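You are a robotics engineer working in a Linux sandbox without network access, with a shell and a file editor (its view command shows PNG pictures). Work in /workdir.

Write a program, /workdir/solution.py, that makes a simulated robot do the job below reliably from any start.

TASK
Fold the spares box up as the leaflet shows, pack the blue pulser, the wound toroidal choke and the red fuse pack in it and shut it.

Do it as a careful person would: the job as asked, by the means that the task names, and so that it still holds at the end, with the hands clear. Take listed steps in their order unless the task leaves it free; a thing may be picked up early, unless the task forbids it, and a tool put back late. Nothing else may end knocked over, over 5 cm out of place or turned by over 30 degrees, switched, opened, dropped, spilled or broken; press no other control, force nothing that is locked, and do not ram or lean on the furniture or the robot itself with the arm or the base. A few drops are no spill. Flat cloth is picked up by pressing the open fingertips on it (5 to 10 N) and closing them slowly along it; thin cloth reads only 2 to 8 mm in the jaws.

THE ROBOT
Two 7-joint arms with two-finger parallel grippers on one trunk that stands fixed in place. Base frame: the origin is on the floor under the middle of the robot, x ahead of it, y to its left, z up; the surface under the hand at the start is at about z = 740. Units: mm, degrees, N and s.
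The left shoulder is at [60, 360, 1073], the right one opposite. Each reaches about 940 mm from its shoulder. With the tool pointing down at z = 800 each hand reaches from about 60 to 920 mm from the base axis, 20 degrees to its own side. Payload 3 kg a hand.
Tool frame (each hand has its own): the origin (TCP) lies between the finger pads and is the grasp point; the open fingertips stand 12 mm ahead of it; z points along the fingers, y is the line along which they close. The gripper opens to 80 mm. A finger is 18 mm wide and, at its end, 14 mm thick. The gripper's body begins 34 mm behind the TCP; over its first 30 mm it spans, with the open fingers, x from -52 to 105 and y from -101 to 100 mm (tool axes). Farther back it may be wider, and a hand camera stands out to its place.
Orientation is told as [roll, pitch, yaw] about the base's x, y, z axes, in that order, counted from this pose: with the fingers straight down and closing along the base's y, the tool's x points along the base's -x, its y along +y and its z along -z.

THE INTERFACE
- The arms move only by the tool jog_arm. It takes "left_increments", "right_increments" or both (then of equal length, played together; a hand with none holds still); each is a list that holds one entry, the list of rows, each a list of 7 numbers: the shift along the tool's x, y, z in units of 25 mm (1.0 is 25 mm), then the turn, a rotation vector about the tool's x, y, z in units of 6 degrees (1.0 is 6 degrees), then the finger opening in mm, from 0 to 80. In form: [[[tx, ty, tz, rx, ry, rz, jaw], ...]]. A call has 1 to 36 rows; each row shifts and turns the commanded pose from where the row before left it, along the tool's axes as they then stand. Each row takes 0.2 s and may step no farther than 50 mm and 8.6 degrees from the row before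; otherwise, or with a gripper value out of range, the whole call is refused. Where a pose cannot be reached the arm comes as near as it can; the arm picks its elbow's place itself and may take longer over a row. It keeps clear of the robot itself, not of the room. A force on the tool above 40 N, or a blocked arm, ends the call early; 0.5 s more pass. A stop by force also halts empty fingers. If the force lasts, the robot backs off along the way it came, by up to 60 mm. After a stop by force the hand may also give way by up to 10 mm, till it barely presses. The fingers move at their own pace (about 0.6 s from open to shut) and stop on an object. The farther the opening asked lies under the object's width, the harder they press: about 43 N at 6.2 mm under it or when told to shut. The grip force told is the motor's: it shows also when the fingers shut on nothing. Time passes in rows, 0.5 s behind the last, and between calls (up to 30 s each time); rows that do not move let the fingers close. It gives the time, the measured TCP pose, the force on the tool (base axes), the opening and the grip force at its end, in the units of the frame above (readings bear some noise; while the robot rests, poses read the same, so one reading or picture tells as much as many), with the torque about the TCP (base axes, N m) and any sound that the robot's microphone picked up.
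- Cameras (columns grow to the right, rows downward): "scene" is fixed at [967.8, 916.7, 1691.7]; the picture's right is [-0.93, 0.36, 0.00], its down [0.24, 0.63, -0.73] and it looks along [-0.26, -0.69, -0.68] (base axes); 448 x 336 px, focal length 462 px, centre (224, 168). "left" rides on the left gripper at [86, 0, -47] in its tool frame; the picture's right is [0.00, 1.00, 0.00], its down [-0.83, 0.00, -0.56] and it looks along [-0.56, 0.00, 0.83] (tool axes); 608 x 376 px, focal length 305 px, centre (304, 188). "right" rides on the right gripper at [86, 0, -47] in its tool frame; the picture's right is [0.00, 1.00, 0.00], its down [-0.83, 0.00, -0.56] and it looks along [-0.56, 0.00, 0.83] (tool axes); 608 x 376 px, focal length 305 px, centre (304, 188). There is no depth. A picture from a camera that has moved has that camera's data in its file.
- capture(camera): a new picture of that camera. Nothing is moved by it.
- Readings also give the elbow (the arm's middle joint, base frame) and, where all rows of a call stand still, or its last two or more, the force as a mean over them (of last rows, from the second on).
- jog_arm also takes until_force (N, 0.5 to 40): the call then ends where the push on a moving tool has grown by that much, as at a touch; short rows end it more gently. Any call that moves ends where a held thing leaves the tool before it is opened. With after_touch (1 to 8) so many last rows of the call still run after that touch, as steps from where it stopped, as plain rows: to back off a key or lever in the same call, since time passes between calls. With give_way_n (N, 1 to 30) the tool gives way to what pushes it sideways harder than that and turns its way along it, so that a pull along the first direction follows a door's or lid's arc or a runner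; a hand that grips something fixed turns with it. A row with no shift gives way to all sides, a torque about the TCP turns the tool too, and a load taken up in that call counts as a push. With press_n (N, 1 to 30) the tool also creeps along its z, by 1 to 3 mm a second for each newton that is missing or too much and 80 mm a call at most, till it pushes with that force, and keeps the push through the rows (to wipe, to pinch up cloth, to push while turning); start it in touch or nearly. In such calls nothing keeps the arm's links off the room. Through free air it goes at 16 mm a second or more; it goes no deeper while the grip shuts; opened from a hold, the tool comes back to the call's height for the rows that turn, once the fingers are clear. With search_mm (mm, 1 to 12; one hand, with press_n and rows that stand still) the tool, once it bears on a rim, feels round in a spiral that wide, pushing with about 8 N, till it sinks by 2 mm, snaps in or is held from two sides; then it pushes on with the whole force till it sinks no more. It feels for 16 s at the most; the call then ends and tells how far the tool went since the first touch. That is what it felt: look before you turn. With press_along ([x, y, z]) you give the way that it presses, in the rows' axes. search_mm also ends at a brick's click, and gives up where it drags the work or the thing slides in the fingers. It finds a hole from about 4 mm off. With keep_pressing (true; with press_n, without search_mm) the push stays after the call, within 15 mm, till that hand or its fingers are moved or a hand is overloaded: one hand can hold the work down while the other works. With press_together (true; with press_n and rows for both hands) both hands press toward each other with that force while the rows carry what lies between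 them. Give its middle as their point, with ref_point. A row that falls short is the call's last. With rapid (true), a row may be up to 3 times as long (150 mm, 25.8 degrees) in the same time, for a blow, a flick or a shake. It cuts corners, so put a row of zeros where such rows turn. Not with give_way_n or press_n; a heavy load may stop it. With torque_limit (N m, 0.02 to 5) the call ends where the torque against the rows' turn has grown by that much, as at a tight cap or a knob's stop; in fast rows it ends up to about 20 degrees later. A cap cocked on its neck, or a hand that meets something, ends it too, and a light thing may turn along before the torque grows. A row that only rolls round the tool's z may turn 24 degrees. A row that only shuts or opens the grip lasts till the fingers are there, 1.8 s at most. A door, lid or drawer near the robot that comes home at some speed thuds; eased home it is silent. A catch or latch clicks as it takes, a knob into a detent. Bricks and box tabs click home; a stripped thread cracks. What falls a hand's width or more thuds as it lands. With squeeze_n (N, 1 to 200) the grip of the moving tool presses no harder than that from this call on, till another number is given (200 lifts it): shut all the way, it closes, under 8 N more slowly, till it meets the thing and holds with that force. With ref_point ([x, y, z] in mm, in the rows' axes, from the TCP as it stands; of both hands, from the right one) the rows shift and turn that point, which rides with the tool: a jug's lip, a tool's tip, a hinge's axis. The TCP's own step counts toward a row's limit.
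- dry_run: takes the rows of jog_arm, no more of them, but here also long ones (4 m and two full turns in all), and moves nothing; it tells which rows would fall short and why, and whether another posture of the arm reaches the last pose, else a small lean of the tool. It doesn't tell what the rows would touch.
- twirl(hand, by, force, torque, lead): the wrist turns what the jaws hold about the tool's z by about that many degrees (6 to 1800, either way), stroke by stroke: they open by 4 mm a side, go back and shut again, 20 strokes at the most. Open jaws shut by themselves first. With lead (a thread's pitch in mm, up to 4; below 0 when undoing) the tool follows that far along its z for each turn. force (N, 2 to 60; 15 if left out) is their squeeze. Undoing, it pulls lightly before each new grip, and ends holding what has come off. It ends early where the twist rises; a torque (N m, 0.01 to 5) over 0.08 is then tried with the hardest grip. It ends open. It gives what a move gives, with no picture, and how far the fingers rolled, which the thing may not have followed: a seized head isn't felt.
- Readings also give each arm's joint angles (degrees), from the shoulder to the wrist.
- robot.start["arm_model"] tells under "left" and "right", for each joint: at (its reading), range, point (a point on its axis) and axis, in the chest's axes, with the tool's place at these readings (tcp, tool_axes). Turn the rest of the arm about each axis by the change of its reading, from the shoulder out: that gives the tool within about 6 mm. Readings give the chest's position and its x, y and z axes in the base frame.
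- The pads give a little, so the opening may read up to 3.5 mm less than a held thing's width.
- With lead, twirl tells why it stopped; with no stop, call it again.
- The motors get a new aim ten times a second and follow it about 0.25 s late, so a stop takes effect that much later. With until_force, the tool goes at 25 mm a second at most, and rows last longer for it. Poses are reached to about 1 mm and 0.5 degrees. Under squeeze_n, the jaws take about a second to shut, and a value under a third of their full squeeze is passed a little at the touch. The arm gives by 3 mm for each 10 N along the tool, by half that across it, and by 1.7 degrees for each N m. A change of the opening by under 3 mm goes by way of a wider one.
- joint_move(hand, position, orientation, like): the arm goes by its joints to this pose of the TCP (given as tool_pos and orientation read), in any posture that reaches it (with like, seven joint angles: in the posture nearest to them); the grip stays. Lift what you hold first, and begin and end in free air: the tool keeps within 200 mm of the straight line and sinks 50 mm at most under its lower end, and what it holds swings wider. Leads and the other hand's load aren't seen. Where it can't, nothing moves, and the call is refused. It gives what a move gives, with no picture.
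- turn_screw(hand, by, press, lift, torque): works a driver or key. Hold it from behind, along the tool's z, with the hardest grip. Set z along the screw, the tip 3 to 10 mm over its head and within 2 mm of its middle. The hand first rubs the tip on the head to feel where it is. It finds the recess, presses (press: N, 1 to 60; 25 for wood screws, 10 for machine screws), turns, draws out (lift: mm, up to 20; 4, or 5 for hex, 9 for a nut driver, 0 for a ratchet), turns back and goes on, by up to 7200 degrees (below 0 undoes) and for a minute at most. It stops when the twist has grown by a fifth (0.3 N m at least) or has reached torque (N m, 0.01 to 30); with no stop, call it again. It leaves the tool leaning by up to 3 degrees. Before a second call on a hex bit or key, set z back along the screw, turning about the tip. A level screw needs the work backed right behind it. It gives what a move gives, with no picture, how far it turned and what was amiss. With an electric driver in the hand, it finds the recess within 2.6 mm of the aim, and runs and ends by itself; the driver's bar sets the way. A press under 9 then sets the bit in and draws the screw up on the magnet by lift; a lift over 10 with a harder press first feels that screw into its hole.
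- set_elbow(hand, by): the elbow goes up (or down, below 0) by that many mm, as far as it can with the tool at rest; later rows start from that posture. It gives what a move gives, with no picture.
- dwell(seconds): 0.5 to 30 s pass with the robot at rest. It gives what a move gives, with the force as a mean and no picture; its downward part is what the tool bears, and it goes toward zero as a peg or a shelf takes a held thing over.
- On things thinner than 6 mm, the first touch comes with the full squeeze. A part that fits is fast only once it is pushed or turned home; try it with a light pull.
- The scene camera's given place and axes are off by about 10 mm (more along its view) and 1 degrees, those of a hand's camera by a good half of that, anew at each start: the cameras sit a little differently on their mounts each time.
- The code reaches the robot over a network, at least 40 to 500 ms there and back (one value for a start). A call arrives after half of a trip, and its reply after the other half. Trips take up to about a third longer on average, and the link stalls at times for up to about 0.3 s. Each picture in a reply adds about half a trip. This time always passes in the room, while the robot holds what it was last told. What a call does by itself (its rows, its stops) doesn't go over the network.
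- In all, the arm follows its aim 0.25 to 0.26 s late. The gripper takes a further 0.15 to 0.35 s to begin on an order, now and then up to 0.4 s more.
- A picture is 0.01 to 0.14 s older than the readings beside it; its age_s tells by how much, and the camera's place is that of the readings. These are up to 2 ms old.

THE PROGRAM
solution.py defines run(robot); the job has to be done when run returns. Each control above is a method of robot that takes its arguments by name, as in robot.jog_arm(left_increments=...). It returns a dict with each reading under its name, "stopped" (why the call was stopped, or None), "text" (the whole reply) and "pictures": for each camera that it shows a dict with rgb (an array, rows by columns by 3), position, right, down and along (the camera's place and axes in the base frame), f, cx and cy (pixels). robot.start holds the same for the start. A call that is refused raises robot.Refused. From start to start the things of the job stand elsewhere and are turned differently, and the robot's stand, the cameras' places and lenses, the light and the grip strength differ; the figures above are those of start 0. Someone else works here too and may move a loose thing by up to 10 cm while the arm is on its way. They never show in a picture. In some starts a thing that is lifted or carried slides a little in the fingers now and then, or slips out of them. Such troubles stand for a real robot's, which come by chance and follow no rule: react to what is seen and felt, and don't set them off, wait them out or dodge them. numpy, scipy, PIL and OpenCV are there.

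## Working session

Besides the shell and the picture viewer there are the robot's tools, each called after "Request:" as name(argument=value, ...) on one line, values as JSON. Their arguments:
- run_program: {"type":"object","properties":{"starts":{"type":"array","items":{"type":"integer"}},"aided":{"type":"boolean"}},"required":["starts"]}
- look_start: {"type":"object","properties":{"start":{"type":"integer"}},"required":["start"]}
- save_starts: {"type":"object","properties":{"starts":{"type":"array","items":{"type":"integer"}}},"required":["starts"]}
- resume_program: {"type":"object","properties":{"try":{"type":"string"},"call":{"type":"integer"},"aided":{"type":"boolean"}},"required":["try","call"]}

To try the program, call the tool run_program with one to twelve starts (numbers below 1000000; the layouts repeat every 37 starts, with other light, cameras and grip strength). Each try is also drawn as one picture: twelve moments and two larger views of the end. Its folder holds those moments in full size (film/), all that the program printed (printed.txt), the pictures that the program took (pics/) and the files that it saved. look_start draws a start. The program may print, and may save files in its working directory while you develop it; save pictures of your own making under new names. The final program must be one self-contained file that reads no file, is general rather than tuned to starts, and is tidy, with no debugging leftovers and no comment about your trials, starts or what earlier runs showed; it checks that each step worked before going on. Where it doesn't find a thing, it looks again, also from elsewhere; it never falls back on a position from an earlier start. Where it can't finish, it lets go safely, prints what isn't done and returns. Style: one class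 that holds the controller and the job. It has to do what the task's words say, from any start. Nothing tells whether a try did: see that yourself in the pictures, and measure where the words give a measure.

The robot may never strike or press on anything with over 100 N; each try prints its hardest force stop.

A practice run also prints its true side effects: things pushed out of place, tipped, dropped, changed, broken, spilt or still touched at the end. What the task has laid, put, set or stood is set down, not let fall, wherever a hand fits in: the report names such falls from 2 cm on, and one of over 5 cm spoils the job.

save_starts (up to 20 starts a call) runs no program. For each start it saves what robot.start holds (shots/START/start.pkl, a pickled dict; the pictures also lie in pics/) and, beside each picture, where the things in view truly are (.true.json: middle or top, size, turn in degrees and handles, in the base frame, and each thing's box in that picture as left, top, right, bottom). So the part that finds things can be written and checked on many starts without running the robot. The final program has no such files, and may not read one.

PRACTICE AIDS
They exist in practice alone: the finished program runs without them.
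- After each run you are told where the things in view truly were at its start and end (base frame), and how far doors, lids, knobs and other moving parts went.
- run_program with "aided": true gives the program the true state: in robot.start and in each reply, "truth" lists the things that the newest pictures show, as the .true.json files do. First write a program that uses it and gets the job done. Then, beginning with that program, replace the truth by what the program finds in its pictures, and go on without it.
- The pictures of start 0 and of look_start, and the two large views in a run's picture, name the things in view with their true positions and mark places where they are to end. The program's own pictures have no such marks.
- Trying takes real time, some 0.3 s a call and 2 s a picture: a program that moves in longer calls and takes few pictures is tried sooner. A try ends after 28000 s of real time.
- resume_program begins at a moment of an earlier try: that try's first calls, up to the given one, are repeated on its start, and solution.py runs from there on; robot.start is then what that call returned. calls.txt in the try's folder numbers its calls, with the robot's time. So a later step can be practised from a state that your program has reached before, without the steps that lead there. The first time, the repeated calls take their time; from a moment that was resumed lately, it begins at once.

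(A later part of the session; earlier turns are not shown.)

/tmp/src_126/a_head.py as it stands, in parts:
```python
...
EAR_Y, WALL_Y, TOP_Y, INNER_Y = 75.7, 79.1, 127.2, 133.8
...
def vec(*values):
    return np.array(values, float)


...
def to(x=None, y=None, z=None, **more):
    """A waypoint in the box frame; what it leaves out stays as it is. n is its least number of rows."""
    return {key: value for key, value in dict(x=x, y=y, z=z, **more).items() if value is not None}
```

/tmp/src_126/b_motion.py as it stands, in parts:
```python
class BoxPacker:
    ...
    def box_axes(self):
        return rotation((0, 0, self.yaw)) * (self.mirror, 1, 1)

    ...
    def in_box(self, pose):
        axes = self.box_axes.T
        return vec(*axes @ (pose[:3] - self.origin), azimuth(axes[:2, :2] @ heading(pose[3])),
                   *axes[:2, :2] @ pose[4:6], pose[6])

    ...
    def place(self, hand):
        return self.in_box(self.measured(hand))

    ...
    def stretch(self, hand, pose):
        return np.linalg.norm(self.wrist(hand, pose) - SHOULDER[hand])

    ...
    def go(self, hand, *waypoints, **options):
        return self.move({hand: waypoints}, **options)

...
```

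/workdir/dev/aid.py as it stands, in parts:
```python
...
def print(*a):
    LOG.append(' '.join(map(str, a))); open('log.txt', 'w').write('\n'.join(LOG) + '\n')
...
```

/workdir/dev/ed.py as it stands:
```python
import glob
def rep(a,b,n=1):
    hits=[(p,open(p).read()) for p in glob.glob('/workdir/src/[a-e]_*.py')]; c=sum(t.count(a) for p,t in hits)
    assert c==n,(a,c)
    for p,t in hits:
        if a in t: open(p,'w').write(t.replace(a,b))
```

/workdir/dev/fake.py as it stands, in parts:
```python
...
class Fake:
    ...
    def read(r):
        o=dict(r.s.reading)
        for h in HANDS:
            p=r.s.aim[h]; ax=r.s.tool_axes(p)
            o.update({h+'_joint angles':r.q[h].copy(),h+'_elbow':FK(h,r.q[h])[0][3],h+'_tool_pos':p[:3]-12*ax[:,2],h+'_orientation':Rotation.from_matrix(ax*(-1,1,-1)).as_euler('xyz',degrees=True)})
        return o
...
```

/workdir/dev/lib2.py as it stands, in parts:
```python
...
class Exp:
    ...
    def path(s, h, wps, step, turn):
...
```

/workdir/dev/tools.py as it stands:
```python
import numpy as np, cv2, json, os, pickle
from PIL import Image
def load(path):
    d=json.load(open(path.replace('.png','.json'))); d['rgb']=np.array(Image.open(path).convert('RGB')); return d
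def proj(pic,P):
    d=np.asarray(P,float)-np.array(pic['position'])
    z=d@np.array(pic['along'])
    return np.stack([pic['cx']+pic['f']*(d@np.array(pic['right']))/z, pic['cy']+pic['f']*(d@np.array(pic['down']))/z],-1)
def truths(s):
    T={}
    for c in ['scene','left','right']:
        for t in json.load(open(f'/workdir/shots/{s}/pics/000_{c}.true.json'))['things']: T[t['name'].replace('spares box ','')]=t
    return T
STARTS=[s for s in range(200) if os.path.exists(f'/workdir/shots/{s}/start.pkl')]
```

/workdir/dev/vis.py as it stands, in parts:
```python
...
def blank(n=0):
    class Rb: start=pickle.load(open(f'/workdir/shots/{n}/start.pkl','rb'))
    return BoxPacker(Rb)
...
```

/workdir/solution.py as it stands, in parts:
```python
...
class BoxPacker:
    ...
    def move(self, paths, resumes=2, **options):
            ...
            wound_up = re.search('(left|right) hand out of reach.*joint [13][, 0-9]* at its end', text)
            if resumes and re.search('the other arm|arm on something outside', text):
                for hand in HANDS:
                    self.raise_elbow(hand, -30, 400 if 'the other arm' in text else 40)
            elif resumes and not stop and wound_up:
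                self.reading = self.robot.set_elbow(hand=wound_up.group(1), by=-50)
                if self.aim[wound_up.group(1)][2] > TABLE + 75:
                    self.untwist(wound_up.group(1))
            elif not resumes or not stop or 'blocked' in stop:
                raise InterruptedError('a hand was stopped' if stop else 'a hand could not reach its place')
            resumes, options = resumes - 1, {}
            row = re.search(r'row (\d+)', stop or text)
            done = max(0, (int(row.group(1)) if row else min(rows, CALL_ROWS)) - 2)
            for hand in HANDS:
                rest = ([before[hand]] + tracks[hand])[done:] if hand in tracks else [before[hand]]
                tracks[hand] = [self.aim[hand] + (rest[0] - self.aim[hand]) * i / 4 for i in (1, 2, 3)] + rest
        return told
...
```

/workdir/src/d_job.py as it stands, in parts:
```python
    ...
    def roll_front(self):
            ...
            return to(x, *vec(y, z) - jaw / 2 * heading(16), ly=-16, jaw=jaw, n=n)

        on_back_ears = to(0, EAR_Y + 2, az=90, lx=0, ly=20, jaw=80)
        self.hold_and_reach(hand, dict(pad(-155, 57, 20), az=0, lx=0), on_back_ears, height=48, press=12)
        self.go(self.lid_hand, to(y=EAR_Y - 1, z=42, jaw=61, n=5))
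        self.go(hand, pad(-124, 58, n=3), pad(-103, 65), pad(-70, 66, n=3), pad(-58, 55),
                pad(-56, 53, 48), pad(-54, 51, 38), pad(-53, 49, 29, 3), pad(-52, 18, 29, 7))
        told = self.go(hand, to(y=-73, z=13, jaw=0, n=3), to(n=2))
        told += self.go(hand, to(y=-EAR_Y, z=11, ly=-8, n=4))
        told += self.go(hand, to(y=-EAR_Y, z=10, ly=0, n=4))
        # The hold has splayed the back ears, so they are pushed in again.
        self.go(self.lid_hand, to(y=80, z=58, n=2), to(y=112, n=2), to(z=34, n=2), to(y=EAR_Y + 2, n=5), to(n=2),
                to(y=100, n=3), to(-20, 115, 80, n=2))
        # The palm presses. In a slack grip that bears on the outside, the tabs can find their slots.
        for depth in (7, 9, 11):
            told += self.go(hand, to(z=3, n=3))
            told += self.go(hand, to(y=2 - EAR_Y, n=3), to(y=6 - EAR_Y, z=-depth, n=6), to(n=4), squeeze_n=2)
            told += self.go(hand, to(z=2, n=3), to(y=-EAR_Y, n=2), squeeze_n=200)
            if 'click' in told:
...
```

```bash
cd /workdir && cat > /tmp/roll.py <<'P'
import pickle,numpy as np,sys,glob,re
sys.path.insert(0,'/workdir/dev')
from vis import *
for pre in sys.argv[1:]:
  for d in sorted(glob.glob(f'/workdir/runs/{pre}*')):
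    try: R=[pickle.loads(r) for r in pickle.load(open(d+'/records.pkl','rb'))]
    except Exception: continue
    L=[l for l in open(d+'/log.txt') if ' roll_front ' in l]
    if len(L)<6: continue
    ns=[int(l.split()[0][1:]) for l in L]; out=d.split('/')[-1]
    for k in (0,1,2,4):
        r=[r for r in R if r['n']<=ns[k]][-1]; s=blank(); s.__dict__.update(r['state']); t=r['true']; p=s.in_box(r['meas'][s.tray_hand])
        b=r['T']['spares box']; off=(s.box_axes.T@(vec(*b['centre'])-s.origin))[1]
        out+=f" | {t['front wall']:.0f} {t['wall top']:.0f} {t['inner wall']:.0f}"+(f" w{p[6]:.0f}" if k else f" st{s.stretch(s.tray_hand,r['meas'][s.tray_hand]):.0f} z{p[2]:.0f} b{off:.0f}")
    print(out,'stops',sum('stopped' in l for l in L),'n',len(L))
P
python3 /tmp/roll.py 118 126 11[0-5]
```

```text
118_start274 | 41 0 48 st354 z55 b-1 | 90 18 127 w29 | 90 46 125 w15 | 90 60 119 w9 stops 0 n 14
118_start275 | 41 0 47 st293 z54 b-0 | 90 12 133 w29 | 91 38 129 w17 | 90 60 120 w9 stops 0 n 14
118_start278 | 40 1 46 st298 z55 b1 | 90 12 135 w30 | 91 39 129 w16 | 90 60 119 w9 stops 0 n 11
118_start279 | 40 1 48 st343 z54 b-0 | 90 9 138 w29 | 91 37 130 w16 | 90 59 120 w9 stops 0 n 14
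118_start280 | 39 1 50 st361 z55 b-1 | 90 13 131 w30 | 90 40 126 w17 | 91 59 120 w9 stops 0 n 14
118_start300 | 41 0 48 st333 z54 b0 | 90 14 130 w30 | 91 44 126 w15 | 90 60 120 w9 stops 1 n 15
118_start303 | 42 1 46 st300 z56 b-1 | 90 15 128 w30 | 90 36 126 w18 | 91 59 120 w9 stops 1 n 15
118_start306 | 39 0 48 st333 z55 b1 | 90 9 136 w30 | 91 34 131 w17 | 91 58 121 w9 stops 0 n 14
126_start277 | 41 1 44 st497 z55 b0 | 90 12 131 w33 | 90 37 127 w18 | 91 58 121 w9 stops 1 n 15
126_start281 | 40 1 50 st280 z54 b-0 | 87 5 131 w36 | 87 5 132 w35 | 91 23 136 w22 stops 12 n 51
126_start282 | 40 1 49 st339 z55 b0 | 90 13 131 w30 | 90 42 127 w15 | 90 60 119 w9 stops 0 n 11
126_start283 | 39 1 50 st468 z55 b-0 | 90 13 131 w30 | 90 40 127 w17 | 91 59 120 w9 stops 0 n 14
126_start285 | 38 1 51 st325 z55 b0 | 90 9 138 w30 | 91 31 133 w18 | 91 57 122 w9 stops 1 n 15
126_start287 | 40 -1 46 st342 z56 b0 | 90 9 136 w30 | 91 30 133 w18 | 91 58 121 w9 stops 0 n 14
126_start288 | 42 1 47 st458 z54 b-0 | 90 16 129 w30 | 90 47 125 w15 | 90 60 119 w9 stops 0 n 14
126_start289 | 40 1 50 st332 z55 b-0 | 90 14 130 w30 | 90 40 126 w16 | 90 60 120 w9 stops 0 n 14
126_start290 | 40 1 48 st251 z55 b0 | 90 11 137 w29 | 91 35 130 w17 | 90 60 120 w9 stops 1 n 12
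126_start291 | 43 1 45 st376 z54 b-0 | 90 15 130 w29 | 90 42 127 w16 | 90 60 119 w9 stops 0 n 14
126_start292 | 40 0 48 st264 z54 b0 | 90 10 136 w30 | 91 39 129 w17 | 91 59 121 w9 stops 1 n 12
126_start293 | 40 1 49 st390 z55 b1 | 90 15 128 w30 | 90 45 125 w15 | 90 60 120 w9 stops 0 n 14
110_start212 | 41 2 46 st697 z52 b1 | 75 8 115 w40 | 74 9 112 w50 | 45 2 110 w27 stops 2 n 18
112_start212 | 40 2 46 st693 z55 b1 | 90 11 136 w29 | 91 34 132 w17 | 91 58 121 w9 stops 0 n 14
115_start231 | 40 1 49 st409 z56 b0 | 90 9 138 w29 | 91 34 131 w17 | 91 59 120 w9 stops 1 n 15
115_start262 | 40 0 48 st392 z55 b-1 | 90 9 137 w29 | 91 27 134 w19 | 91 56 123 w10 stops 1 n 15
115_start265 | 40 1 49 st364 z57 b0 | 90 12 133 w29 | 90 38 128 w16 | 90 60 120 w9 stops 0 n 14
115_start267 | 40 0 47 st370 z55 b0 | 90 9 137 w30 | 91 31 132 w18 | 91 58 121 w9 stops 1 n 15
115_start274 | 40 1 49 st354 z55 b-0 | 90 12 134 w30 | 91 41 128 w16 | 90 60 120 w8 stops 0 n 11
115_start276 | 42 1 46 st343 z55 b0 | 90 9 136 w30 | 91 27 134 w20 | 91 55 122 w10 stops 0 n 14
115_start278 | 37 0 52 st294 z55 b1 | 90 9 137 w29 | 91 40 129 w16 | 90 60 120 w9 stops 0 n 11
115_start279 | 41 1 48 st343 z55 b0 | 90 10 136 w30 | 91 36 130 w17 | 91 59 121 w9 stops 1 n 12
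115_start284 | 39 1 49 st303 z52 b0 | 90 9 138 w29 | 91 37 130 w17 | 90 59 120 w9 stops 1 n 12
115_start286 | 42 1 47 st693 z54 b2 | 90 10 136 w29 | 91 36 130 w17 | 90 59 120 w9 stops 0 n 14
115_start294 | 43 4 40 st641 z56 b1 | 90 13 134 w29 | 91 36 130 w17 | 90 59 120 w9 stops 0 n 11
115_start295 | 40 1 48 st418 z55 b-0 | 90 14 132 w30 | 91 42 127 w15 | 90 60 120 w9 stops 1 n 15
```

```bash
cd /workdir && cat > /tmp/st.txt <<'P'
h = s.tray_hand
        def g(*w, **k): s.go(h, *w, **k); print('   grip', s.reading[h + '_finger_force'], np.round(s.reading[h + '_joint angles']), s.place(h)[3:6])
        g(to(y=-73, z=13, jaw=0, n=3), to(n=2))
        g(to(y=-EAR_Y, z=11, ly=-8, n=4))
        g(to(y=-EAR_Y, z=10, ly=0, n=4))
        for _ in range(3):
            g(to(z=14, ly=-8, n=4))
            g(to(z=10, ly=0, n=4))
P
dev/mk "$(cat /tmp/st.txt)" Logged 126_start281 124
```

```text
(no output)
```

Request:
resume_program(try="126_start281", call=124, aided=true)

```text
start 281: the program ran to its end; ended at 326 s after 9 calls; force stops 2, the hardest at 40 N; side effects: kitbox front is still touched; kitbox inner is still touched; kitbox right back ear is still touched; kitbox left back ear is still touched; picture: runs/134_start281/film.png
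truly, at the start (base frame, mm): spares box middle [417.0, 5.0, 741.0], turned -65.0 degrees; blue pulser middle [834.0, -250.0, 750.0], turned 176.0 degrees; spares box inside top [418.0, 6.0, 743.0], turned -65.0 degrees; wound toroidal choke middle [573.0, -161.0, 750.0], turned 178.0 degrees; red fuse pack middle [294.0, -193.0, 750.0], turned -1.0 degrees; leaflet middle [508.0, -371.0, 873.0], turned 179.0 degrees; spares box left lid wing middle [561.0, 179.0, 741.0], turned to 0.0 degrees (shut 90.0, open 0.0); spares box lid middle [599.0, 91.0, 741.0], turned to -0.0 degrees (shut 90.0, open 0.0); spares box lid flap middle [683.0, 132.0, 741.0], turned to 0.0 degrees (shut 90.0, open 0.0); spares box left back ear middle [464.0, 144.0, 741.0], turned to 0.0 degrees (shut 90.0, open 0.0); spares box back wall middle [510.0, 49.0, 741.0], turned to -0.0 degrees (shut 90.0, open 0.0); spares box right lid wing middle [642.0, 7.0, 741.0], turned to 0.0 degrees (shut 90.0, open 0.0); spares box right back ear middle [555.0, -46.0, 741.0], turned to 0.0 degrees (shut 90.0, open 0.0); spares box left side middle [372.0, 101.0, 741.0], turned to 0.0 degrees (shut 90.0, open 0.0); spares box right side middle [462.0, -90.0, 741.0], turned to -0.0 degrees (shut 90.0, open 0.0); spares box left front ear middle [277.0, 55.0, 741.0], turned to -0.0 degrees (shut 90.0, open 0.0)
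truly, at the end (base frame, mm): spares box middle [472.0, 25.0, 742.0], turned -64.0 degrees; blue pulser middle [834.0, -250.0, 750.0], turned 176.0 degrees; spares box inside top [473.0, 26.0, 743.0], turned -64.0 degrees; wound toroidal choke middle [573.0, -161.0, 750.0], turned 178.0 degrees; red fuse pack middle [294.0, -193.0, 750.0], turned -1.0 degrees; spares box front wall middle [401.0, -9.0, 766.0], turned to 90.5 degrees (shut 90.0, open 0.0); spares box inner wall middle [406.0, -6.0, 770.0], turned to 119.8 degrees (shut 90.0, open 0.0); spares box wall top middle [404.0, -7.0, 792.0], turned to 59.7 degrees (shut 90.0, open 0.0); spares box right front ear middle [426.0, -54.0, 765.0], turned to 90.0 degrees (shut 90.0, open 0.0); spares box back wall middle [565.0, 70.0, 741.0], turned to 0.3 degrees (shut 90.0, open 0.0); spares box right back ear middle [559.0, 7.0, 765.0], turned to 99.4 degrees (shut 90.0, open 0.0); spares box left back ear middle [513.0, 105.0, 765.0], turned to 98.2 degrees (shut 90.0, open 0.0); spares box right side middle [507.0, -48.0, 766.0], turned to 91.9 degrees (shut 90.0, open 0.0); spares box left side middle [437.0, 98.0, 766.0], turned to 91.1 degrees (shut 90.0, open 0.0); spares box lid middle [653.0, 112.0, 742.0], turned to -0.1 degrees (shut 90.0, open 0.0); spares box right lid wing middle [697.0, 27.0, 742.0], turned to 0.1 degrees (shut 90.0, open 0.0)
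truly, parts that move: spares box left lid wing turns from 90 (shut) to 0 (open) degrees: 0 at the start, -0.4 to 0 on the way, -0.1 at the end; spares box lid turns from 90 (shut) to 0 (open) degrees: -0 at the start, -0.2 to 0.7 on the way, -0.1 at the end; spares box lid flap turns from 90 (shut) to 0 (open) degrees: 0 at the start, 0 to 0.1 on the way, 0.1 at the end; spares box left back ear turns from 90 (shut) to 0 (open) degrees: 0 at the start, -55.5 to 98.2 on the way, 98.2 at the end; spares box back wall turns from 90 (shut) to 0 (open) degrees: -0 at the start, -0.1 to 1.4 on the way, 0.3 at the end; spares box right lid wing turns from 90 (shut) to 0 (open) degrees: 0 at the start, 0 to 0.1 on the way, 0.1 at the end; spares box right back ear turns from 90 (shut) to 0 (open) degrees: 0 at the start, -61.1 to 99.4 on the way, 99.4 at the end; spares box left side turns from 90 (shut) to 0 (open) degrees: 0 at the start, 0 to 154 on the way, 91.1 at the end
```

```bash
cd /workdir && dev/G 134 0 999; grep roll_front runs/126_start292/log.txt | sed 's/  */ /g' | cut -c1-170 | head -12
```

```text
#125 g t312 B[7.6 -68.3 14.] F[0 5 3] w35 | box=[0 -5]0t0 LS=90 RS=92 LF=90 RF=90 LB=86 RB=86 FW=87 WT=5 IW=132
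 grip 17.8 [62. 29. -11. 143. 22. -6. -84.] [0.1 -0.4 -15.2]
#126 g t314 B[7. -73.4 11.4] F[0 2 1] w27 | box=[-1 -6]0t0 LB=83 RB=82 FW=90 IW=142
 grip 18.7 [63. 28. -13. 140. 25. 7. -88.] [-0. -0. -6.8]
#127 g t316 B[6.8 -73.8 9.7] F[-1 -4 0] w21 | box=[-1 -4]0t0 LB=86 RB=85 WT=25 IW=135
 grip 20.2 [62. 28. -14. 136. 23. 18. -88.] [0.2 0.1 0.2]
#128 g t317 B[6.6 -72. 14.1] F[0 -2 0] w18 | box=[0 -1]-1t1 LB=91 RB=91 WT=32 IW=133
 grip 14.6 [64. 28. -14. 140. 24. 6. -86.] [0.1 -0.4 -7.7]
#129 g t319 B[6.4 -72.5 10.7] F[-2 -4 0] w10 | box=[-1 3]-1t0 LB=96 RB=97 WT=52 IW=124
 grip 14.9 [63. 28. -14. 136. 22. 17. -86.] [-0. -0.2 -0.1]
#130 g t320 B[6.6 -72.4 14.3] F[0 1 0] w12 | box=[0 1]0t1 WT=54
 grip 17.9 [64. 28. -13. 141. 23. 6. -86.] [0.1 -0.3 -7.6]
#131 g t322 B[6.9 -72.7 10.1] F[1 -1 2] w9 | box=[0 3]0t0 RB=99 WT=58 IW=121
 grip 20.1 [64. 29. -15. 136. 23. 18. -87.] [0.2 -0.3 0.1]
#132 g t324 B[6.5 -72.3 12.6] F[1 -1 0] w11 | box=[0 1]0t1
 grip 21.2 [64. 28. -14. 140. 25. 7. -88.] [0.2 -0.3 -7.3]
#133 g t325 B[6.3 -72.3 10.8] F[0 0 0] w9 | box=[0 3]0t0 LB=98 WT=60
 grip 20.3 [63. 28. -14. 136. 23. 18. -87.] [0.1 -0.2 -0.1]
#114 roll_front t318 A[ 1.3 76.8 46. ] F[-2 2 9] w60 | LS=88 RS=90 RF=87 LB=89 RB=89
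#115 roll_front t324 B[ 10. -64.3 14.4] F[-1 3 0] w30 | box=[0 1]0t0 LF=90 RF=90 LB=92 RB=93 FW=90 WT=10 IW=136
#116 roll_front t327 B[ 9.8 -72. 12.4] F[-2 -2 0] w17 | box=[-1 -1]0t0 LB=90 RB=90 WT=39 IW=129
#117 roll_front t329 B[ 9.9 -75.2 11.8] F[-1 -1 0] w12 | box=[ 0 -1]0t0 LS=90 WT=51 IW=125 er=-1
#118 roll_front t331 B[ 9.9 -74.8 11.5] F[ 0 -3 0] w9 | box=[0 1]0t0 LB=92 RB=92 WT=59 IW=121
#119 roll_front t335 A[-20.1 115.6 79.7] F[1 0 0] w61 | LB=88 RB=89
#120 roll_front t337 B[ 9.2 -72.7 11.1] F[ 2 -4 17] w9 | box=[-1 3]0t0
#121 roll_front t339 B[ 9. -70.9 7.8] F[1 0 2] w9 | box=[-1 5]0t0 WT=61 IW=118 // stopped in row 8 (right hand): t
#122 roll_front t342 B[ 9. -68.8 4.6] F[ 2 -7 30] w13 A[-20.3 114.7 80.3] F[1 0 0] w61 | WT=88 IW=93 // heard: click, click
#123 roll_front t344 B[ 9.4 -73.1 4.7] F[1 2 7] w9 | box=[0 3]0t1
#124 roll_front t348 B[ 9.6 -76.4 7.5] F[0 0 0] w70 | box=[1 0]0t0
#125 roll_front t352 B[ 10. -74.5 53.2] F[1 1 0] w0 | 
```

```bash
cd /workdir && python3 - <<'P'
exec(open('/workdir/dev/ed.py').read())
rep("""        told += self.go(hand, to(y=-EAR_Y, z=11, ly=-8, n=4))
        told += self.go(hand, to(y=-EAR_Y, z=10, ly=0, n=4))
""","""        for _ in range(4):  # rocking works the wall top round between the fingers
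            told += self.go(hand, to(y=-EAR_Y, z=12, ly=-8, n=4))
            told += self.go(hand, to(y=-EAR_Y, z=10, ly=0, n=4))
            if self.reading[hand + '_width'] < 12:
                break
""")
P
for r in 118_start280 126_start277; do n=$(grep -m1 blocked runs/$r/log.txt | cut -d' ' -f1 | tr -d '#'); grep -m1 ^yaw runs/$r/log.txt; dev/G $r $((n-3)) $((n+12)) 260 | grep -v least; done
```

```text
yaw 288 [513.1  12.6 740. ] left 1 err[0.1 0.6 0.2] 
#45 bear_on t101 B[138.7 0.3 1.4] F[13 -1 3] w30 | 
#46 lift_edge t103 B[126.6 0.7 32.1] F[13 -2 5] w30 | box=[-1 0]0t0 RS=40
#47 lift_edge t105 B[147.9 0.1 1.6] F[0 0 0] w30 | box=[4 0]0t0 RS=15
#48 fold_panel t112 B[62.7 2.6 25.1] F[1 -1 5] w30 | box=[3 2]0t0 RS=142 RF=-18 RB=-18 // stopped in row 28 (left hand): the arm was blocked (hand on something outside); the commanded pose is now the measured one
left q[28. 35. 5. 126. 24. 12. -63.] e[275. 237. 1284.] right q[-1. 42. 31. 115. -13. 26. -74.] e[325. -321. 1259.]
folding the second side: a hand was stopped
#49 let_go t113 A[-29.8 1.8 5.] F[-1 0 1] w80 | 
#50 let_go t116 B[63.4 2.7 28.] F[1 0 3] w70 | box=[0 3]-1t0 RS=135 RF=-9 RB=-9
#51 rise t118 A[-32.1 0.5 131.8] F[0 0 0] w80 B[62.4 -0.8 124.9] F[0 0 0] w70 | box=[-25 2]-2t0 RS=79
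#53 fit q0.86 err[0. 0.4 0.] 
refused joint_move right [28. 25. 0. 118. 0. 35. -80.] it found no way there; nothing moved
#54 station t123 A[-136.7 0. 130.6] F[0 0 0] w30 B[47.3 -0.5 127.] F[0 0 0] w80 | box=[0 0]-0t0
#55 joint_move right [31. 26. 5. 114. 5. 39. -74.]
#56 hold_and_reach t126 A[-136.2 0.7 69.] F[-1 0 0] w30 B[46.1 -0. 69.2] F[0 0 1] w80 |
#57 hold_and_reach t128 A[-136. 0.2 6.7] F[1 -1 -1] w30 B[45.9 0.4 3.5] F[1 -8 21] w79 | box=[1 1]-0t0
#58 fold_panel t136 A[-56.3 0.7 17.1] F[-9 -1 7] w30 | box=[2 2]-0t0 LS=151 LF=-46 LB=-46
#59 fold_panel t140 A[-145.8 -1.3 46.8] F[0 1 0] w30 | LS=86 LF=-22 LB=-22
#60 rise t141 A[-145.8 1.7 127.3] F[0 0 0] w30 B[44. -0.6 130.] F[0 1 -1] w80 | 
yaw -48 [608.4 200.1 740. ] left 1 err[ 0.4  1.1 -0.3] 
#45 hold_and_reach t102 A[-135.6 -1.6 68.9] F[0 0 0] w30 B[46.5 0.4 68.1] F[1 0 0] w80 | 
#46 hold_and_reach t104 A[-135.6 0.5 9.5] F[0 0 0] w30 B[45.5 -0.1 3.7] F[-1 -6 16] w80 | 
#47 bear_on t106 B[45.5 1. 3.5] F[0 -9 21] w80 | box=[0 2]-0t0
#48 fold_panel t112 A[-57.9 1.9 24.2] F[0 0 6] w30 | box=[3 3]-0t0 LS=140 LF=-16 LB=-16 // stopped in row 28 (left hand): the arm was blocked (hand on something outside); the commanded pose is now the measured one
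left q[-19. 32. 28. 139. 10. -3. -55.] e[291. 397. 1301.] right q[38. 72. 6. 49. -0. 59. -91.] e[310. -152. 1089.]
folding the first side: a hand was stopped
#49 let_go t115 A[-58.5 2.3 26.7] F[-2 1 2] w69 | box=[6 4]-0t0 LS=135 LF=-7 LB=-7
#50 let_go t116 B[46.9 2.7 4.] F[1 -1 3] w80 | 
#51 rise t118 A[-57.6 0.7 126.2] F[0 1 0] w69 B[48.3 3.6 130.4] F[1 0 0] w80 | box=[29 3]1t0 LS=76
#53 fit // q0.68 err[-4.2 6.1 -1.4] LS84/76
refused joint_move left [8. 11. 0. 143. 0. 10. -41.] it found no way there; nothing moved
#54 station t126 A[-27.2 112.6 125.7] F[0 1 0] w69 B[-81.9 -108.7 129.7] F[0 0 0] w56 | box=[7 -1]1t0
#55 joint_move left [-2. 37. 7. 93. 10. 64. -141.]
#56 hold_and_reach t129 B[-83.1 -110. 70.7] F[0 0 1] w56 A[-28.5 114.4 66.5] F[0 0 0] w69 |
#57 hold_and_reach t132 B[-83.6 -109.7 10.4] F[1 -1 0] w56 A[-27.1 113.9 5.6] F[-7 -5 23] w70 | box=[9 1]1t0
#58 fold_ear t140 B[-20.3 -85.1 22.6] F[0 0 -1] w32 | box=[10 1]2t0 LS=70 LF=95
#59 fold_ear t141 B[-40.3 -112. 23.6] F[-1 0 1] w32 | LF=92
#60 rise t142 A[-26.9 113.3 127.3] F[0 0 0] w69 B[-39.4 -113.4 129.9] F[0 0 -1] w32 | 
```

```bash
cd /workdir && grep -ho '^#[0-9]* [a-z_]* .*blocked ([^)]*)' runs/*/log.txt | sed -E 's/^#[0-9]* ([a-z_]*) .*blocked/\1/' | sort | uniq -c | sort -rn; grep -l 'blocked (hand on something' runs/*/log.txt | tr '\n' ' '; grep -h 'blocked (hand on something' runs/0[89]*/log.txt runs/1*/log.txt | sed 's/  */ /g' | cut -c1-130
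```

```text
     16 rise (forearm on something outside)
     15 shut_lid (forearm on something outside)
      7 fold_panel (hand on something outside)
      6 station (arm near the other arm)
      5 travel (forearm on something outside)
      3 sw (arm near the other arm)
      3 hover (forearm on something outside)
      2 shut_lid (arm near the other arm)
      1 shut_lid (hand on something outside)
      1 set_elbow (forearm on something outside)
      1 pick (forearm on something outside)
      1 lift_edge (arm near the other arm)
runs/074_start18/log.txt runs/076_start18/log.txt runs/078_start18/log.txt runs/081_start17/log.txt runs/097_start51/log.txt runs/098_start51/log.txt runs/118_start280/log.txt runs/126_start277/log.txt #245 shut_lid t540 B[ 9. -93.5 66.4] F[ 0 0 -1] w30 | // stopped in row 8 (left hand): the arm was blocked (hand on something outs
#50 fold_panel t125 A[-76.8 2.1 33.6] F[ 0 1 -1] w31 | box=[27 2]1t0 LS=72 el=3 // stopped in row 17 (left hand): the arm was bloc
#51 fold_panel t127 A[-76.7 -0.2 31.8] F[1 0 0] w31 B[47.2 2.1 3.2] F[1 1 1] w80 | box=[29 2]2t0 LS=68 // stopped in row 6 (left h
#55 <module> t127 A[-77.2 1.8 33.3] F[ 0 -1 -1] w31 | box=[24 3]1t0 LS=75 // stopped in row 2 (left hand): the arm was blocked (ha
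#60 <module> t132 A[-65. -0.4 28.1] F[0 0 0] w31 | box=[39 5]2t0 LS=69 // stopped in row 3 (left hand): the arm was blocked (hand 
#61 <module> t134 A[-63. -0.2 26.5] F[0 1 0] w31 B[47. 2. 3.3] F[ 0 -1 2] w80 | box=[45 6]2t0 LS=64 // stopped in row 7 (left hand
#48 fold_panel t112 B[62.7 2.6 25.1] F[ 1 -1 5] w30 | box=[3 2]0t0 RS=142 RF=-18 RB=-18 er=6 // stopped in row 28 (left hand): the
#48 fold_panel t112 A[-57.9 1.9 24.2] F[0 0 6] w30 | box=[3 3]-0t0 LS=140 LF=-16 LB=-16 el=4 // stopped in row 28 (left hand): the
```

```bash
cd /workdir && python3 - <<'P'
exec(open('/workdir/dev/ed.py').read())
rep("elif not resumes or not stop or 'blocked' in stop:","elif not resumes or not stop:")
P
dev/mk 's.run()' Logged; python3 -m py_compile solution.py; cp -r src /tmp/src_135; cat dev/F; timeout 500 dev/F 30 2>&1 | tail -5
```

```text
#!/bin/bash
cd /workdir; export OMP_NUM_THREADS=1 OPENBLAS_NUM_THREADS=1
L=${1:-1,4,5,10,13,14,15,16,19,20,21,22,23,25,26,27,28,31,33,35,44}
python3 dev/fake.py $(echo $L | tr , '\n' | awk 'NR%2' | paste -sd,) > /tmp/f1 2>&1 &
python3 dev/fake.py $(echo $L | tr , '\n' | awk 'NR%2==0' | paste -sd,) > /tmp/f2 2>&1; wait; cat /tmp/f1 /tmp/f2 | sort -n
    for a in sys.argv[1].split(','):
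  File "/workdir/dev/fake.py", line 83, in <module>
IndexError: list index out of range
Traceback (most recent call last):
30 -77 [433  22] 11 0 LSfo:G11 FWlo:G0 F:G7 LW:G55 RW:G39 shut:G6
```

Request:
run_program(starts=[289,293,281,277,280,259,260,261,262,264,265,267], aided=true)

```text
start 289: the program ran to its end; ended at 635 s after 302 calls; force stops 1, the hardest at 40 N; side effects: none; picture: runs/135_start289/film.png
truly, at the start (base frame, mm): spares box middle [506.0, 39.0, 741.0], turned -77.0 degrees; blue pulser middle [861.0, 107.0, 750.0], turned 12.0 degrees; spares box inside top [508.0, 40.0, 743.0], turned -77.0 degrees; wound toroidal choke middle [670.0, -108.0, 750.0], turned 26.0 degrees; red fuse pack middle [565.0, -218.0, 750.0], turned 1.0 degrees; spares box left back ear middle [583.0, 165.0, 741.0], turned to 0.0 degrees (shut 90.0, open 0.0); spares box left side middle [482.0, 142.0, 741.0], turned to -0.0 degrees (shut 90.0, open 0.0); spares box left lid wing middle [684.0, 178.0, 741.0], turned to 0.0 degrees (shut 90.0, open 0.0); spares box back wall middle [607.0, 62.0, 741.0], turned to -0.0 degrees (shut 90.0, open 0.0); spares box left front ear middle [380.0, 119.0, 741.0], turned to -0.0 degrees (shut 90.0, open 0.0); spares box lid middle [702.0, 84.0, 741.0], turned to 0.0 degrees (shut 90.0, open 0.0); spares box right front ear middle [427.0, -87.0, 741.0], turned to -0.0 degrees (shut 90.0, open 0.0); spares box front wall middle [405.0, 16.0, 741.0], turned to -0.0 degrees (shut 90.0, open 0.0); spares box right side middle [529.0, -64.0, 741.0], turned to 0.0 degrees (shut 90.0, open 0.0); spares box lid flap middle [793.0, 105.0, 741.0], turned to 0.0 degrees (shut 90.0, open 0.0); spares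 box wall top middle [379.0, 10.0, 741.0], turned to -0.0 degrees (shut 90.0, open 0.0)
truly, at the end (base frame, mm): spares box wall top middle [361.0, -5.0, 790.0], turned to 83.2 degrees (shut 90.0, open 0.0); spares box lid middle [441.0, 18.0, 789.0], turned to 92.7 degrees (shut 90.0, open 0.0); spares box lid flap middle [369.0, -3.0, 770.0], turned to 86.9 degrees (shut 90.0, open 0.0); spares box inner wall middle [365.0, -4.0, 767.0], turned to 95.9 degrees (shut 90.0, open 0.0); spares box front wall middle [358.0, -6.0, 766.0], turned to 89.4 degrees (shut 90.0, open 0.0); spares box back wall middle [511.0, 38.0, 766.0], turned to 87.4 degrees (shut 90.0, open 0.0); spares box right lid wing middle [458.0, -54.0, 771.0], turned to 98.3 degrees (shut 90.0, open 0.0); spares box right side middle [456.0, -62.0, 766.0], turned to 89.8 degrees (shut 90.0, open 0.0); spares box left lid wing middle [418.0, 89.0, 771.0], turned to 98.2 degrees (shut 90.0, open 0.0); spares box left side middle [412.0, 95.0, 766.0], turned to 89.3 degrees (shut 90.0, open 0.0); leaflet middle [918.0, -98.0, 873.0], turned -140.0 degrees
truly, parts that move: spares box left back ear turns from 90 (shut) to 0 (open) degrees: 0 at the start, -52.6 to 94.6 on the way, 89.4 at the end; spares box left side turns from 90 (shut) to 0 (open) degrees: -0 at the start, -0 to 153.2 on the way, 89.3 at the end; spares box left lid wing turns from 90 (shut) to 0 (open) degrees: 0 at the start, -0.1 to 172 on the way, 98.2 at the end; spares box back wall turns from 90 (shut) to 0 (open) degrees: -0 at the start, -0.5 to 90.5 on the way, 87.4 at the end; spares box left front ear turns from 90 (shut) to 0 (open) degrees: -0 at the start, -52.7 to 90.1 on the way, 89.6 at the end; spares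 box lid turns from 90 (shut) to 0 (open) degrees: 0 at the start, -0.4 to 92.7 on the way, 92.7 at the end; spares box right front ear turns from 90 (shut) to 0 (open) degrees: -0 at the start, -55.3 to 90.1 on the way, 89.6 at the end; spares box front wall turns from 90 (shut) to 0 (open) degrees: -0 at the start, -0.2 to 90.6 on the way, 89.4 at the end

start 293: the program ran to its end; ended at 656 s after 315 calls; force stops 5, the hardest at 40 N; side effects: none; picture: runs/135_start293/film.png
truly, at the start (base frame, mm): spares box middle [578.0, 49.0, 741.0], turned -32.0 degrees; blue pulser middle [728.0, -38.0, 750.0], turned -127.0 degrees; spares box inside top [578.0, 51.0, 743.0], turned -32.0 degrees; wound toroidal choke middle [803.0, 18.0, 750.0], turned 108.0 degrees; red fuse pack middle [538.0, -208.0, 750.0], turned -62.0 degrees; spares box left back ear middle [544.0, 192.0, 741.0], turned to 0.0 degrees (shut 90.0, open 0.0); spares box left lid wing middle [607.0, 273.0, 741.0], turned to 0.0 degrees (shut 90.0, open 0.0); spares box back wall middle [633.0, 136.0, 741.0], turned to -0.0 degrees (shut 90.0, open 0.0); spares box lid middle [686.0, 219.0, 741.0], turned to 0.0 degrees (shut 90.0, open 0.0); spares box left side middle [488.0, 106.0, 741.0], turned to 0.0 degrees (shut 90.0, open 0.0); spares box lid flap middle [736.0, 298.0, 741.0], turned to 0.0 degrees (shut 90.0, open 0.0); spares box right back ear middle [722.0, 79.0, 741.0], turned to 0.0 degrees (shut 90.0, open 0.0); spares box right lid wing middle [768.0, 171.0, 741.0], turned to 0.0 degrees (shut 90.0, open 0.0); leaflet middle [841.0, -227.0, 873.0], turned -135.0 degrees; spares box left front ear middle [432.0, 17.0, 741.0], turned to -0.0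 degrees (shut 90.0, open 0.0); spares box right side middle [667.0, -7.0, 741.0], turned to 0.0 degrees (shut 90.0, open 0.0)
truly, at the end (base frame, mm): spares box wall top middle [488.0, -120.0, 790.0], turned to 83.5 degrees (shut 90.0, open 0.0); spares box lid middle [535.0, -51.0, 790.0], turned to 92.3 degrees (shut 90.0, open 0.0); spares box lid flap middle [493.0, -113.0, 771.0], turned to 87.3 degrees (shut 90.0, open 0.0); spares box inner wall middle [491.0, -117.0, 767.0], turned to 95.5 degrees (shut 90.0, open 0.0); spares box front wall middle [487.0, -123.0, 766.0], turned to 89.4 degrees (shut 90.0, open 0.0); spares box right lid wing middle [595.0, -95.0, 772.0], turned to 98.1 degrees (shut 90.0, open 0.0); spares box back wall middle [576.0, 9.0, 766.0], turned to 87.4 degrees (shut 90.0, open 0.0); spares box right side middle [599.0, -103.0, 766.0], turned to 89.8 degrees (shut 90.0, open 0.0); spares box left lid wing middle [471.0, -12.0, 772.0], turned to 98.6 degrees (shut 90.0, open 0.0); spares box left side middle [463.0, -12.0, 766.0], turned to 89.3 degrees (shut 90.0, open 0.0); leaflet middle [841.0, -227.0, 873.0], turned -135.0 degrees
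truly, parts that move: spares box left back ear turns from 90 (shut) to 0 (open) degrees: 0 at the start, -35.7 to 95.8 on the way, 89.4 at the end; spares box left lid wing turns from 90 (shut) to 0 (open) degrees: 0 at the start, -0.1 to 172 on the way, 98.6 at the end; spares box back wall turns from 90 (shut) to 0 (open) degrees: -0 at the start, -0.3 to 90.5 on the way, 87.4 at the end; spares box lid turns from 90 (shut) to 0 (open) degrees: 0 at the start, -0.3 to 92.3 on the way, 92.3 at the end; spares box left side turns from 90 (shut) to 0 (open) degrees: 0 at the start, 0 to 148.8 on the way, 89.3 at the end; spares box lid flap turns from 90 (shut) to 0 (open) degrees: 0 at the start, 0 to 122.6 on the way, 87.3 at the end; spares box right back ear turns from 90 (shut) to 0 (open) degrees: 0 at the start, -31.4 to 97.3 on the way, 89.4 at the end; spares box right lid wing turns from 90 (shut) to 0 (open) degrees: 0 at the start, 0 to 171.8 on the way, 98.1 at the end

start 281: the program ran to its end; ended at 676 s after 301 calls; force stops 1, the hardest at 40 N; side effects: none; picture: runs/135_start281/film.png
truly, at the start (base frame, mm): spares box middle [417.0, 5.0, 741.0], turned -65.0 degrees; blue pulser middle [834.0, -250.0, 750.0], turned 176.0 degrees; spares box inside top [418.0, 6.0, 743.0], turned -65.0 degrees; wound toroidal choke middle [573.0, -161.0, 750.0], turned 178.0 degrees; red fuse pack middle [294.0, -193.0, 750.0], turned -1.0 degrees; leaflet middle [508.0, -371.0, 873.0], turned 179.0 degrees; spares box left lid wing middle [561.0, 179.0, 741.0], turned to 0.0 degrees (shut 90.0, open 0.0); spares box lid middle [599.0, 91.0, 741.0], turned to -0.0 degrees (shut 90.0, open 0.0); spares box lid flap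 middle [683.0, 132.0, 741.0], turned to 0.0 degrees (shut 90.0, open 0.0); spares box left back ear middle [464.0, 144.0, 741.0], turned to 0.0 degrees (shut 90.0, open 0.0); spares box back wall middle [510.0, 49.0, 741.0], turned to -0.0 degrees (shut 90.0, open 0.0); spares box right lid wing middle [642.0, 7.0, 741.0], turned to 0.0 degrees (shut 90.0, open 0.0); spares box right back ear middle [555.0, -46.0, 741.0], turned to 0.0 degrees (shut 90.0, open 0.0); spares box left side middle [372.0, 101.0, 741.0], turned to 0.0 degrees (shut 90.0, open 0.0); spares box right side middle [462.0, -90.0, 741.0], turned to -0.0 degrees (shut 90.0, open 0.0); spares box left front ear middle [277.0, 55.0, 741.0], turned to -0.0 degrees (shut 90.0, open 0.0)
truly, at the end (base frame, mm): spares box wall top middle [357.0, -36.0, 790.0], turned to 83.1 degrees (shut 90.0, open 0.0); spares box lid middle [431.0, 2.0, 789.0], turned to 93.0 degrees (shut 90.0, open 0.0); spares box lid flap middle [364.0, -32.0, 769.0], turned to 86.7 degrees (shut 90.0, open 0.0); spares box inner wall middle [360.0, -35.0, 767.0], turned to 95.9 degrees (shut 90.0, open 0.0); spares box front wall middle [354.0, -38.0, 766.0], turned to 89.4 degrees (shut 90.0, open 0.0); spares box back wall middle [496.0, 35.0, 766.0], turned to 87.4 degrees (shut 90.0, open 0.0); spares box right lid wing middle [462.0, -66.0, 771.0], turned to 98.4 degrees (shut 90.0, open 0.0); spares box right side middle [462.0, -74.0, 766.0], turned to 90.1 degrees (shut 90.0, open 0.0); spares box left lid wing middle [394.0, 66.0, 771.0], turned to 98.3 degrees (shut 90.0, open 0.0); spares box left side middle [387.0, 71.0, 766.0], turned to 89.4 degrees (shut 90.0, open 0.0); leaflet middle [508.0, -371.0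, 873.0], turned 179.0 degrees
truly, parts that move: spares box left lid wing turns from 90 (shut) to 0 (open) degrees: 0 at the start, -0.2 to 172 on the way, 98.3 at the end; spares box lid turns from 90 (shut) to 0 (open) degrees: -0 at the start, -0.8 to 93 on the way, 93 at the end; spares box lid flap turns from 90 (shut) to 0 (open) degrees: 0 at the start, 0 to 121.1 on the way, 86.7 at the end; spares box left back ear turns from 90 (shut) to 0 (open) degrees: 0 at the start, -59.6 to 94.5 on the way, 89.4 at the end; spares box back wall turns from 90 (shut) to 0 (open) degrees: -0 at the start, -1.3 to 90.5 on the way, 87.4 at the end; spares box right lid wing turns from 90 (shut) to 0 (open) degrees: 0 at the start, 0 to 172 on the way, 98.4 at the end; spares box right back ear turns from 90 (shut) to 0 (open) degrees: 0 at the start, -63.5 to 95.2 on the way, 89.4 at the end; spares box left side turns from 90 (shut) to 0 (open) degrees: 0 at the start, 0 to 155.2 on the way, 89.4 at the end

start 277: the program ran to its end; ended at 564 s after 264 calls; force stops 2, the hardest at 40 N; side effects: none; picture: runs/135_start277/film.png
truly, at the start (base frame, mm): spares box middle [608.0, 199.0, 741.0], turned -48.0 degrees; blue pulser middle [750.0, 54.0, 750.0], turned -2.0 degrees; spares box inside top [610.0, 201.0, 743.0], turned -48.0 degrees; wound toroidal choke middle [654.0, -23.0, 750.0], turned 31.0 degrees; red fuse pack middle [758.0, -168.0, 750.0], turned -35.0 degrees; spares box left front ear middle [460.0, 209.0, 741.0], turned to -0.0 degrees (shut 90.0, open 0.0); spares box left side middle [538.0, 278.0, 741.0], turned to 0.0 degrees (shut 90.0, open 0.0); spares box front wall middle [531.0, 131.0, 741.0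], turned to -0.0 degrees (shut 90.0, open 0.0); spares box wall top middle [511.0, 113.0, 741.0], turned to -0.0 degrees (shut 90.0, open 0.0); spares box left back ear middle [615.0, 347.0, 741.0], turned to 0.0 degrees (shut 90.0, open 0.0); spares box inner wall middle [490.0, 95.0, 741.0], turned to 0.0 degrees (shut 90.0, open 0.0); spares box back wall middle [685.0, 268.0, 741.0], turned to -0.0 degrees (shut 90.0, open 0.0); spares box right front ear middle [600.0, 51.0, 741.0], turned to -0.0 degrees (shut 90.0, open 0.0); spares box right side middle [678.0, 120.0, 741.0], turned to 0.0 degrees (shut 90.0, open 0.0); spares box left lid wing middle [698.0, 406.0, 741.0], turned to 0.0 degrees (shut 90.0, open 0.0); spares box lid middle [759.0, 333.0, 741.0], turned to 0.0 degrees (shut 90.0, open 0.0)
truly, at the end (base frame, mm): spares box wall top middle [398.0, -12.0, 790.0], turned to 77.9 degrees (shut 90.0, open 0.0); spares box lid flap middle [404.0, -6.0, 777.0], turned to 88.9 degrees (shut 90.0, open 0.0); spares box lid middle [458.0, 46.0, 793.0], turned to 90.2 degrees (shut 90.0, open 0.0); spares box inner wall middle [401.0, -9.0, 767.0], turned to 101.1 degrees (shut 90.0, open 0.0); spares box front wall middle [396.0, -14.0, 766.0], turned to 89.5 degrees (shut 90.0, open 0.0); spares box back wall middle [510.0, 97.0, 766.0], turned to 87.2 degrees (shut 90.0, open 0.0); spares box right lid wing middle [507.0, -10.0, 775.0], turned to 98.3 degrees (shut 90.0, open 0.0); spares box right side middle [510.0, -17.0, 766.0], turned to 90.0 degrees (shut 90.0, open 0.0); spares box left lid wing middle [403.0, 97.0, 775.0], turned to 98.6 degrees (shut 90.0, open 0.0); spares box left side middle [396.0, 100.0, 766.0], turned to 89.1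 degrees (shut 90.0, open 0.0)
truly, parts that move: spares box left front ear turns from 90 (shut) to 0 (open) degrees: -0 at the start, -41.1 to 92.3 on the way, 89.6 at the end; spares box left side turns from 90 (shut) to 0 (open) degrees: 0 at the start, 0 to 150.1 on the way, 89.1 at the end; spares box front wall turns from 90 (shut) to 0 (open) degrees: -0 at the start, -0.1 to 90.7 on the way, 89.5 at the end; spares box wall top turns from 90 (shut) to 0 (open) degrees: -0 at the start, -0 to 83.8 on the way, 77.9 at the end; spares box left back ear turns from 90 (shut) to 0 (open) degrees: 0 at the start, -41.1 to 95.2 on the way, 89.4 at the end; spares box inner wall turns from 90 (shut) to 0 (open) degrees: 0 at the start, 0 to 136.4 on the way, 101.1 at the end; spares box back wall turns from 90 (shut) to 0 (open) degrees: -0 at the start, -0.7 to 90.5 on the way, 87.2 at the end; spares box right front ear turns from 90 (shut) to 0 (open) degrees: -0 at the start, -33.8 to 91.9 on the way, 89.6 at the end

start 280: the program ran to its end; ended at 602 s after 277 calls; force stops 1, the hardest at 40 N; side effects: none; picture: runs/135_start280/film.png
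truly, at the start (base frame, mm): spares box middle [513.0, 12.0, 741.0], turned -72.0 degrees; blue pulser middle [695.0, -188.0, 750.0], turned -53.0 degrees; spares box inside top [515.0, 13.0, 743.0], turned -72.0 degrees; wound toroidal choke middle [572.0, -170.0, 750.0], turned -125.0 degrees; red fuse pack middle [488.0, -209.0, 750.0], turned 124.0 degrees; leaflet middle [537.0, -390.0, 873.0], turned -171.0 degrees; spares box left lid wing middle [678.0, 167.0, 741.0], turned to 0.0 degrees (shut 90.0, open 0.0); spares box left back ear middle [578.0, 144.0, 741.0], turned to 0.0 degrees (shut 90.0, open 0.0); spares box lid middle [704.0, 75.0, 741.0], turned to -0.0 degrees (shut 90.0, open 0.0); spares box back wall middle [611.0, 44.0, 741.0], turned to -0.0 degrees (shut 90.0, open 0.0); spares box lid flap middle [793.0, 104.0, 741.0], turned to 0.0 degrees (shut 90.0, open 0.0); spares box left side middle [480.0, 113.0, 741.0], turned to 0.0 degrees (shut 90.0, open 0.0); spares box right lid wing middle [737.0, -15.0, 741.0], turned to 0.0 degrees (shut 90.0, open 0.0); spares box right back ear middle [644.0, -56.0, 741.0], turned to 0.0 degrees (shut 90.0, open 0.0); spares box left front ear middle [381.0, 80.0, 741.0], turned to -0.0 degrees (shut 90.0, open 0.0); spares box right side middle [546.0, -88.0, 741.0], turned to -0.0 degrees (shut 90.0, open 0.0)
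truly, at the end (base frame, mm): spares box middle [383.0, -41.0, 741.0], turned -70.0 degrees; blue pulser middle [378.0, -260.0, 750.0], turned 109.0 degrees; spares box inside top [385.0, -41.0, 743.0], turned -70.0 degrees; wound toroidal choke middle [572.0, -170.0, 750.0], turned -125.0 degrees; red fuse pack middle [488.0, -209.0, 750.0], turned 124.0 degrees; spares box right side middle [411.0, -118.0, 766.0], turned to 90.3 degrees (shut 90.0, open 0.0); spares box wall top middle [312.0, -68.0, 790.0], turned to 83.0 degrees (shut 90.0, open 0.0); spares box inner wall middle [315.0, -66.0, 767.0], turned to 96.1 degrees (shut 90.0, open 0.0); spares box front wall middle [309.0, -69.0, 766.0], turned to 89.4 degrees (shut 90.0, open 0.0); spares box right back ear middle [474.0, -66.0, 765.0], turned to 87.3 degrees (shut 90.0, open 0.0); spares box left side middle [355.0, 35.0, 766.0], turned to 89.1 degrees (shut 90.0, open 0.0); spares box back wall middle [477.0, -7.0, 753.0], turned to 28.2 degrees (shut 90.0, open 0.0); spares box left back ear middle [436.0, 36.0, 766.0], turned to 88.1 degrees (shut 90.0, open 0.0); leaflet middle [537.0, -390.0, 873.0], turned -171.0 degrees; spares box right lid wing middle [579.0, -49.0, 817.0], turned to 98.4 degrees (shut 90.0, open 0.0); spares box lid middle [558.0, 23.0, 799.0], turned to -0.2 degrees (shut 90.0, open 0.0)
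truly, parts that move: spares box left lid wing turns from 90 (shut) to 0 (open) degrees: 0 at the start, 0 to 172 on the way, 98.4 at the end; spares box left back ear turns from 90 (shut) to 0 (open) degrees: 0 at the start, -47.4 to 96.2 on the way, 88.1 at the end; spares box lid turns from 90 (shut) to 0 (open) degrees: -0 at the start, -0.5 to 8.1 on the way, -0.2 at the end; spares box back wall turns from 90 (shut) to 0 (open) degrees: -0 at the start, -1.1 to 88.7 on the way, 28.2 at the end; spares box lid flap turns from 90 (shut) to 0 (open) degrees: 0 at the start, 0 to 92.2 on the way, 66.3 at the end; spares box left side turns from 90 (shut) to 0 (open) degrees: 0 at the start, 0 to 151.8 on the way, 89.1 at the end; spares box right lid wing turns from 90 (shut) to 0 (open) degrees: 0 at the start, 0 to 171.5 on the way, 98.4 at the end; spares box right back ear turns from 90 (shut) to 0 (open) degrees: 0 at the start, -33.1 to 96 on the way, 87.3 at the end

start 259: the program ran to its end; ended at 673 s after 310 calls; force stops 0; side effects: none; picture: runs/135_start259/film.png
truly, at the start (base frame, mm): spares box middle [618.0, 92.0, 741.0], turned -38.0 degrees; blue pulser middle [853.0, 109.0, 750.0], turned -40.0 degrees; spares box inside top [619.0, 94.0, 743.0], turned -38.0 degrees; wound toroidal choke middle [607.0, -269.0, 750.0], turned 133.0 degrees; red fuse pack middle [693.0, -104.0, 750.0], turned -79.0 degrees; spares box right front ear middle [635.0, -56.0, 741.0], turned to -0.0 degrees (shut 90.0, open 0.0); spares box left back ear middle [599.0, 238.0, 741.0], turned to 0.0 degrees (shut 90.0, open 0.0); spares box left side middle [535.0, 158.0, 741.0], turned to 0.0 degrees (shut 90.0, open 0.0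); spares box left lid wing middle [670.0, 312.0, 741.0], turned to 0.0 degrees (shut 90.0, open 0.0); spares box inner wall middle [520.0, -31.0, 741.0], turned to 0.0 degrees (shut 90.0, open 0.0); spares box back wall middle [682.0, 173.0, 741.0], turned to -0.0 degrees (shut 90.0, open 0.0); spares box wall top middle [537.0, -10.0, 741.0], turned to -0.0 degrees (shut 90.0, open 0.0); spares box front wall middle [554.0, 11.0, 741.0], turned to -0.0 degrees (shut 90.0, open 0.0); leaflet middle [919.0, -151.0, 873.0], turned -129.0 degrees; spares box lid middle [743.0, 250.0, 741.0], turned to 0.0 degrees (shut 90.0, open 0.0); spares box right side middle [701.0, 27.0, 741.0], turned to 0.0 degrees (shut 90.0, open 0.0)
truly, at the end (base frame, mm): spares box wall top middle [470.0, -104.0, 790.0], turned to 83.8 degrees (shut 90.0, open 0.0); spares box lid middle [523.0, -40.0, 790.0], turned to 92.3 degrees (shut 90.0, open 0.0); spares box lid flap middle [476.0, -98.0, 771.0], turned to 87.3 degrees (shut 90.0, open 0.0); spares box inner wall middle [473.0, -101.0, 767.0], turned to 95.3 degrees (shut 90.0, open 0.0); spares box front wall middle [468.0, -107.0, 766.0], turned to 89.4 degrees (shut 90.0, open 0.0); spares box back wall middle [570.0, 16.0, 766.0], turned to 87.4 degrees (shut 90.0, open 0.0); spares box right lid wing middle [579.0, -90.0, 772.0], turned to 98.2 degrees (shut 90.0, open 0.0); spares box right side middle [582.0, -97.0, 766.0], turned to 90.1 degrees (shut 90.0, open 0.0); spares box left lid wing middle [464.0, 5.0, 772.0], turned to 97.2 degrees (shut 90.0, open 0.0); spares box left side middle [456.0, 7.0, 766.0], turned to 89.3 degrees (shut 90.0, open 0.0); leaflet middle [919.0, -151.0, 873.0], turned -129.0 degrees
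truly, parts that move: spares box right front ear turns from 90 (shut) to 0 (open) degrees: -0 at the start, -58.9 to 90.3 on the way, 89.6 at the end; spares box left back ear turns from 90 (shut) to 0 (open) degrees: 0 at the start, -44.2 to 98 on the way, 89.4 at the end; spares box left side turns from 90 (shut) to 0 (open) degrees: 0 at the start, 0 to 150.9 on the way, 89.3 at the end; spares box left lid wing turns from 90 (shut) to 0 (open) degrees: 0 at the start, 0 to 168.9 on the way, 97.2 at the end; spares box inner wall turns from 90 (shut) to 0 (open) degrees: 0 at the start, -0.1 to 134.9 on the way, 95.3 at the end; spares box back wall turns from 90 (shut) to 0 (open) degrees: -0 at the start, -0.5 to 90.5 on the way, 87.4 at the end; spares box wall top turns from 90 (shut) to 0 (open) degrees: -0 at the start, -0 to 87.8 on the way, 83.8 at the end; spares box front wall turns from 90 (shut) to 0 (open) degrees: -0 at the start, -0.2 to 90.7 on the way, 89.4 at the end

start 260: the program ran to its end; ended at 625 s after 286 calls; force stops 0; side effects: none; picture: runs/135_start260/film.png
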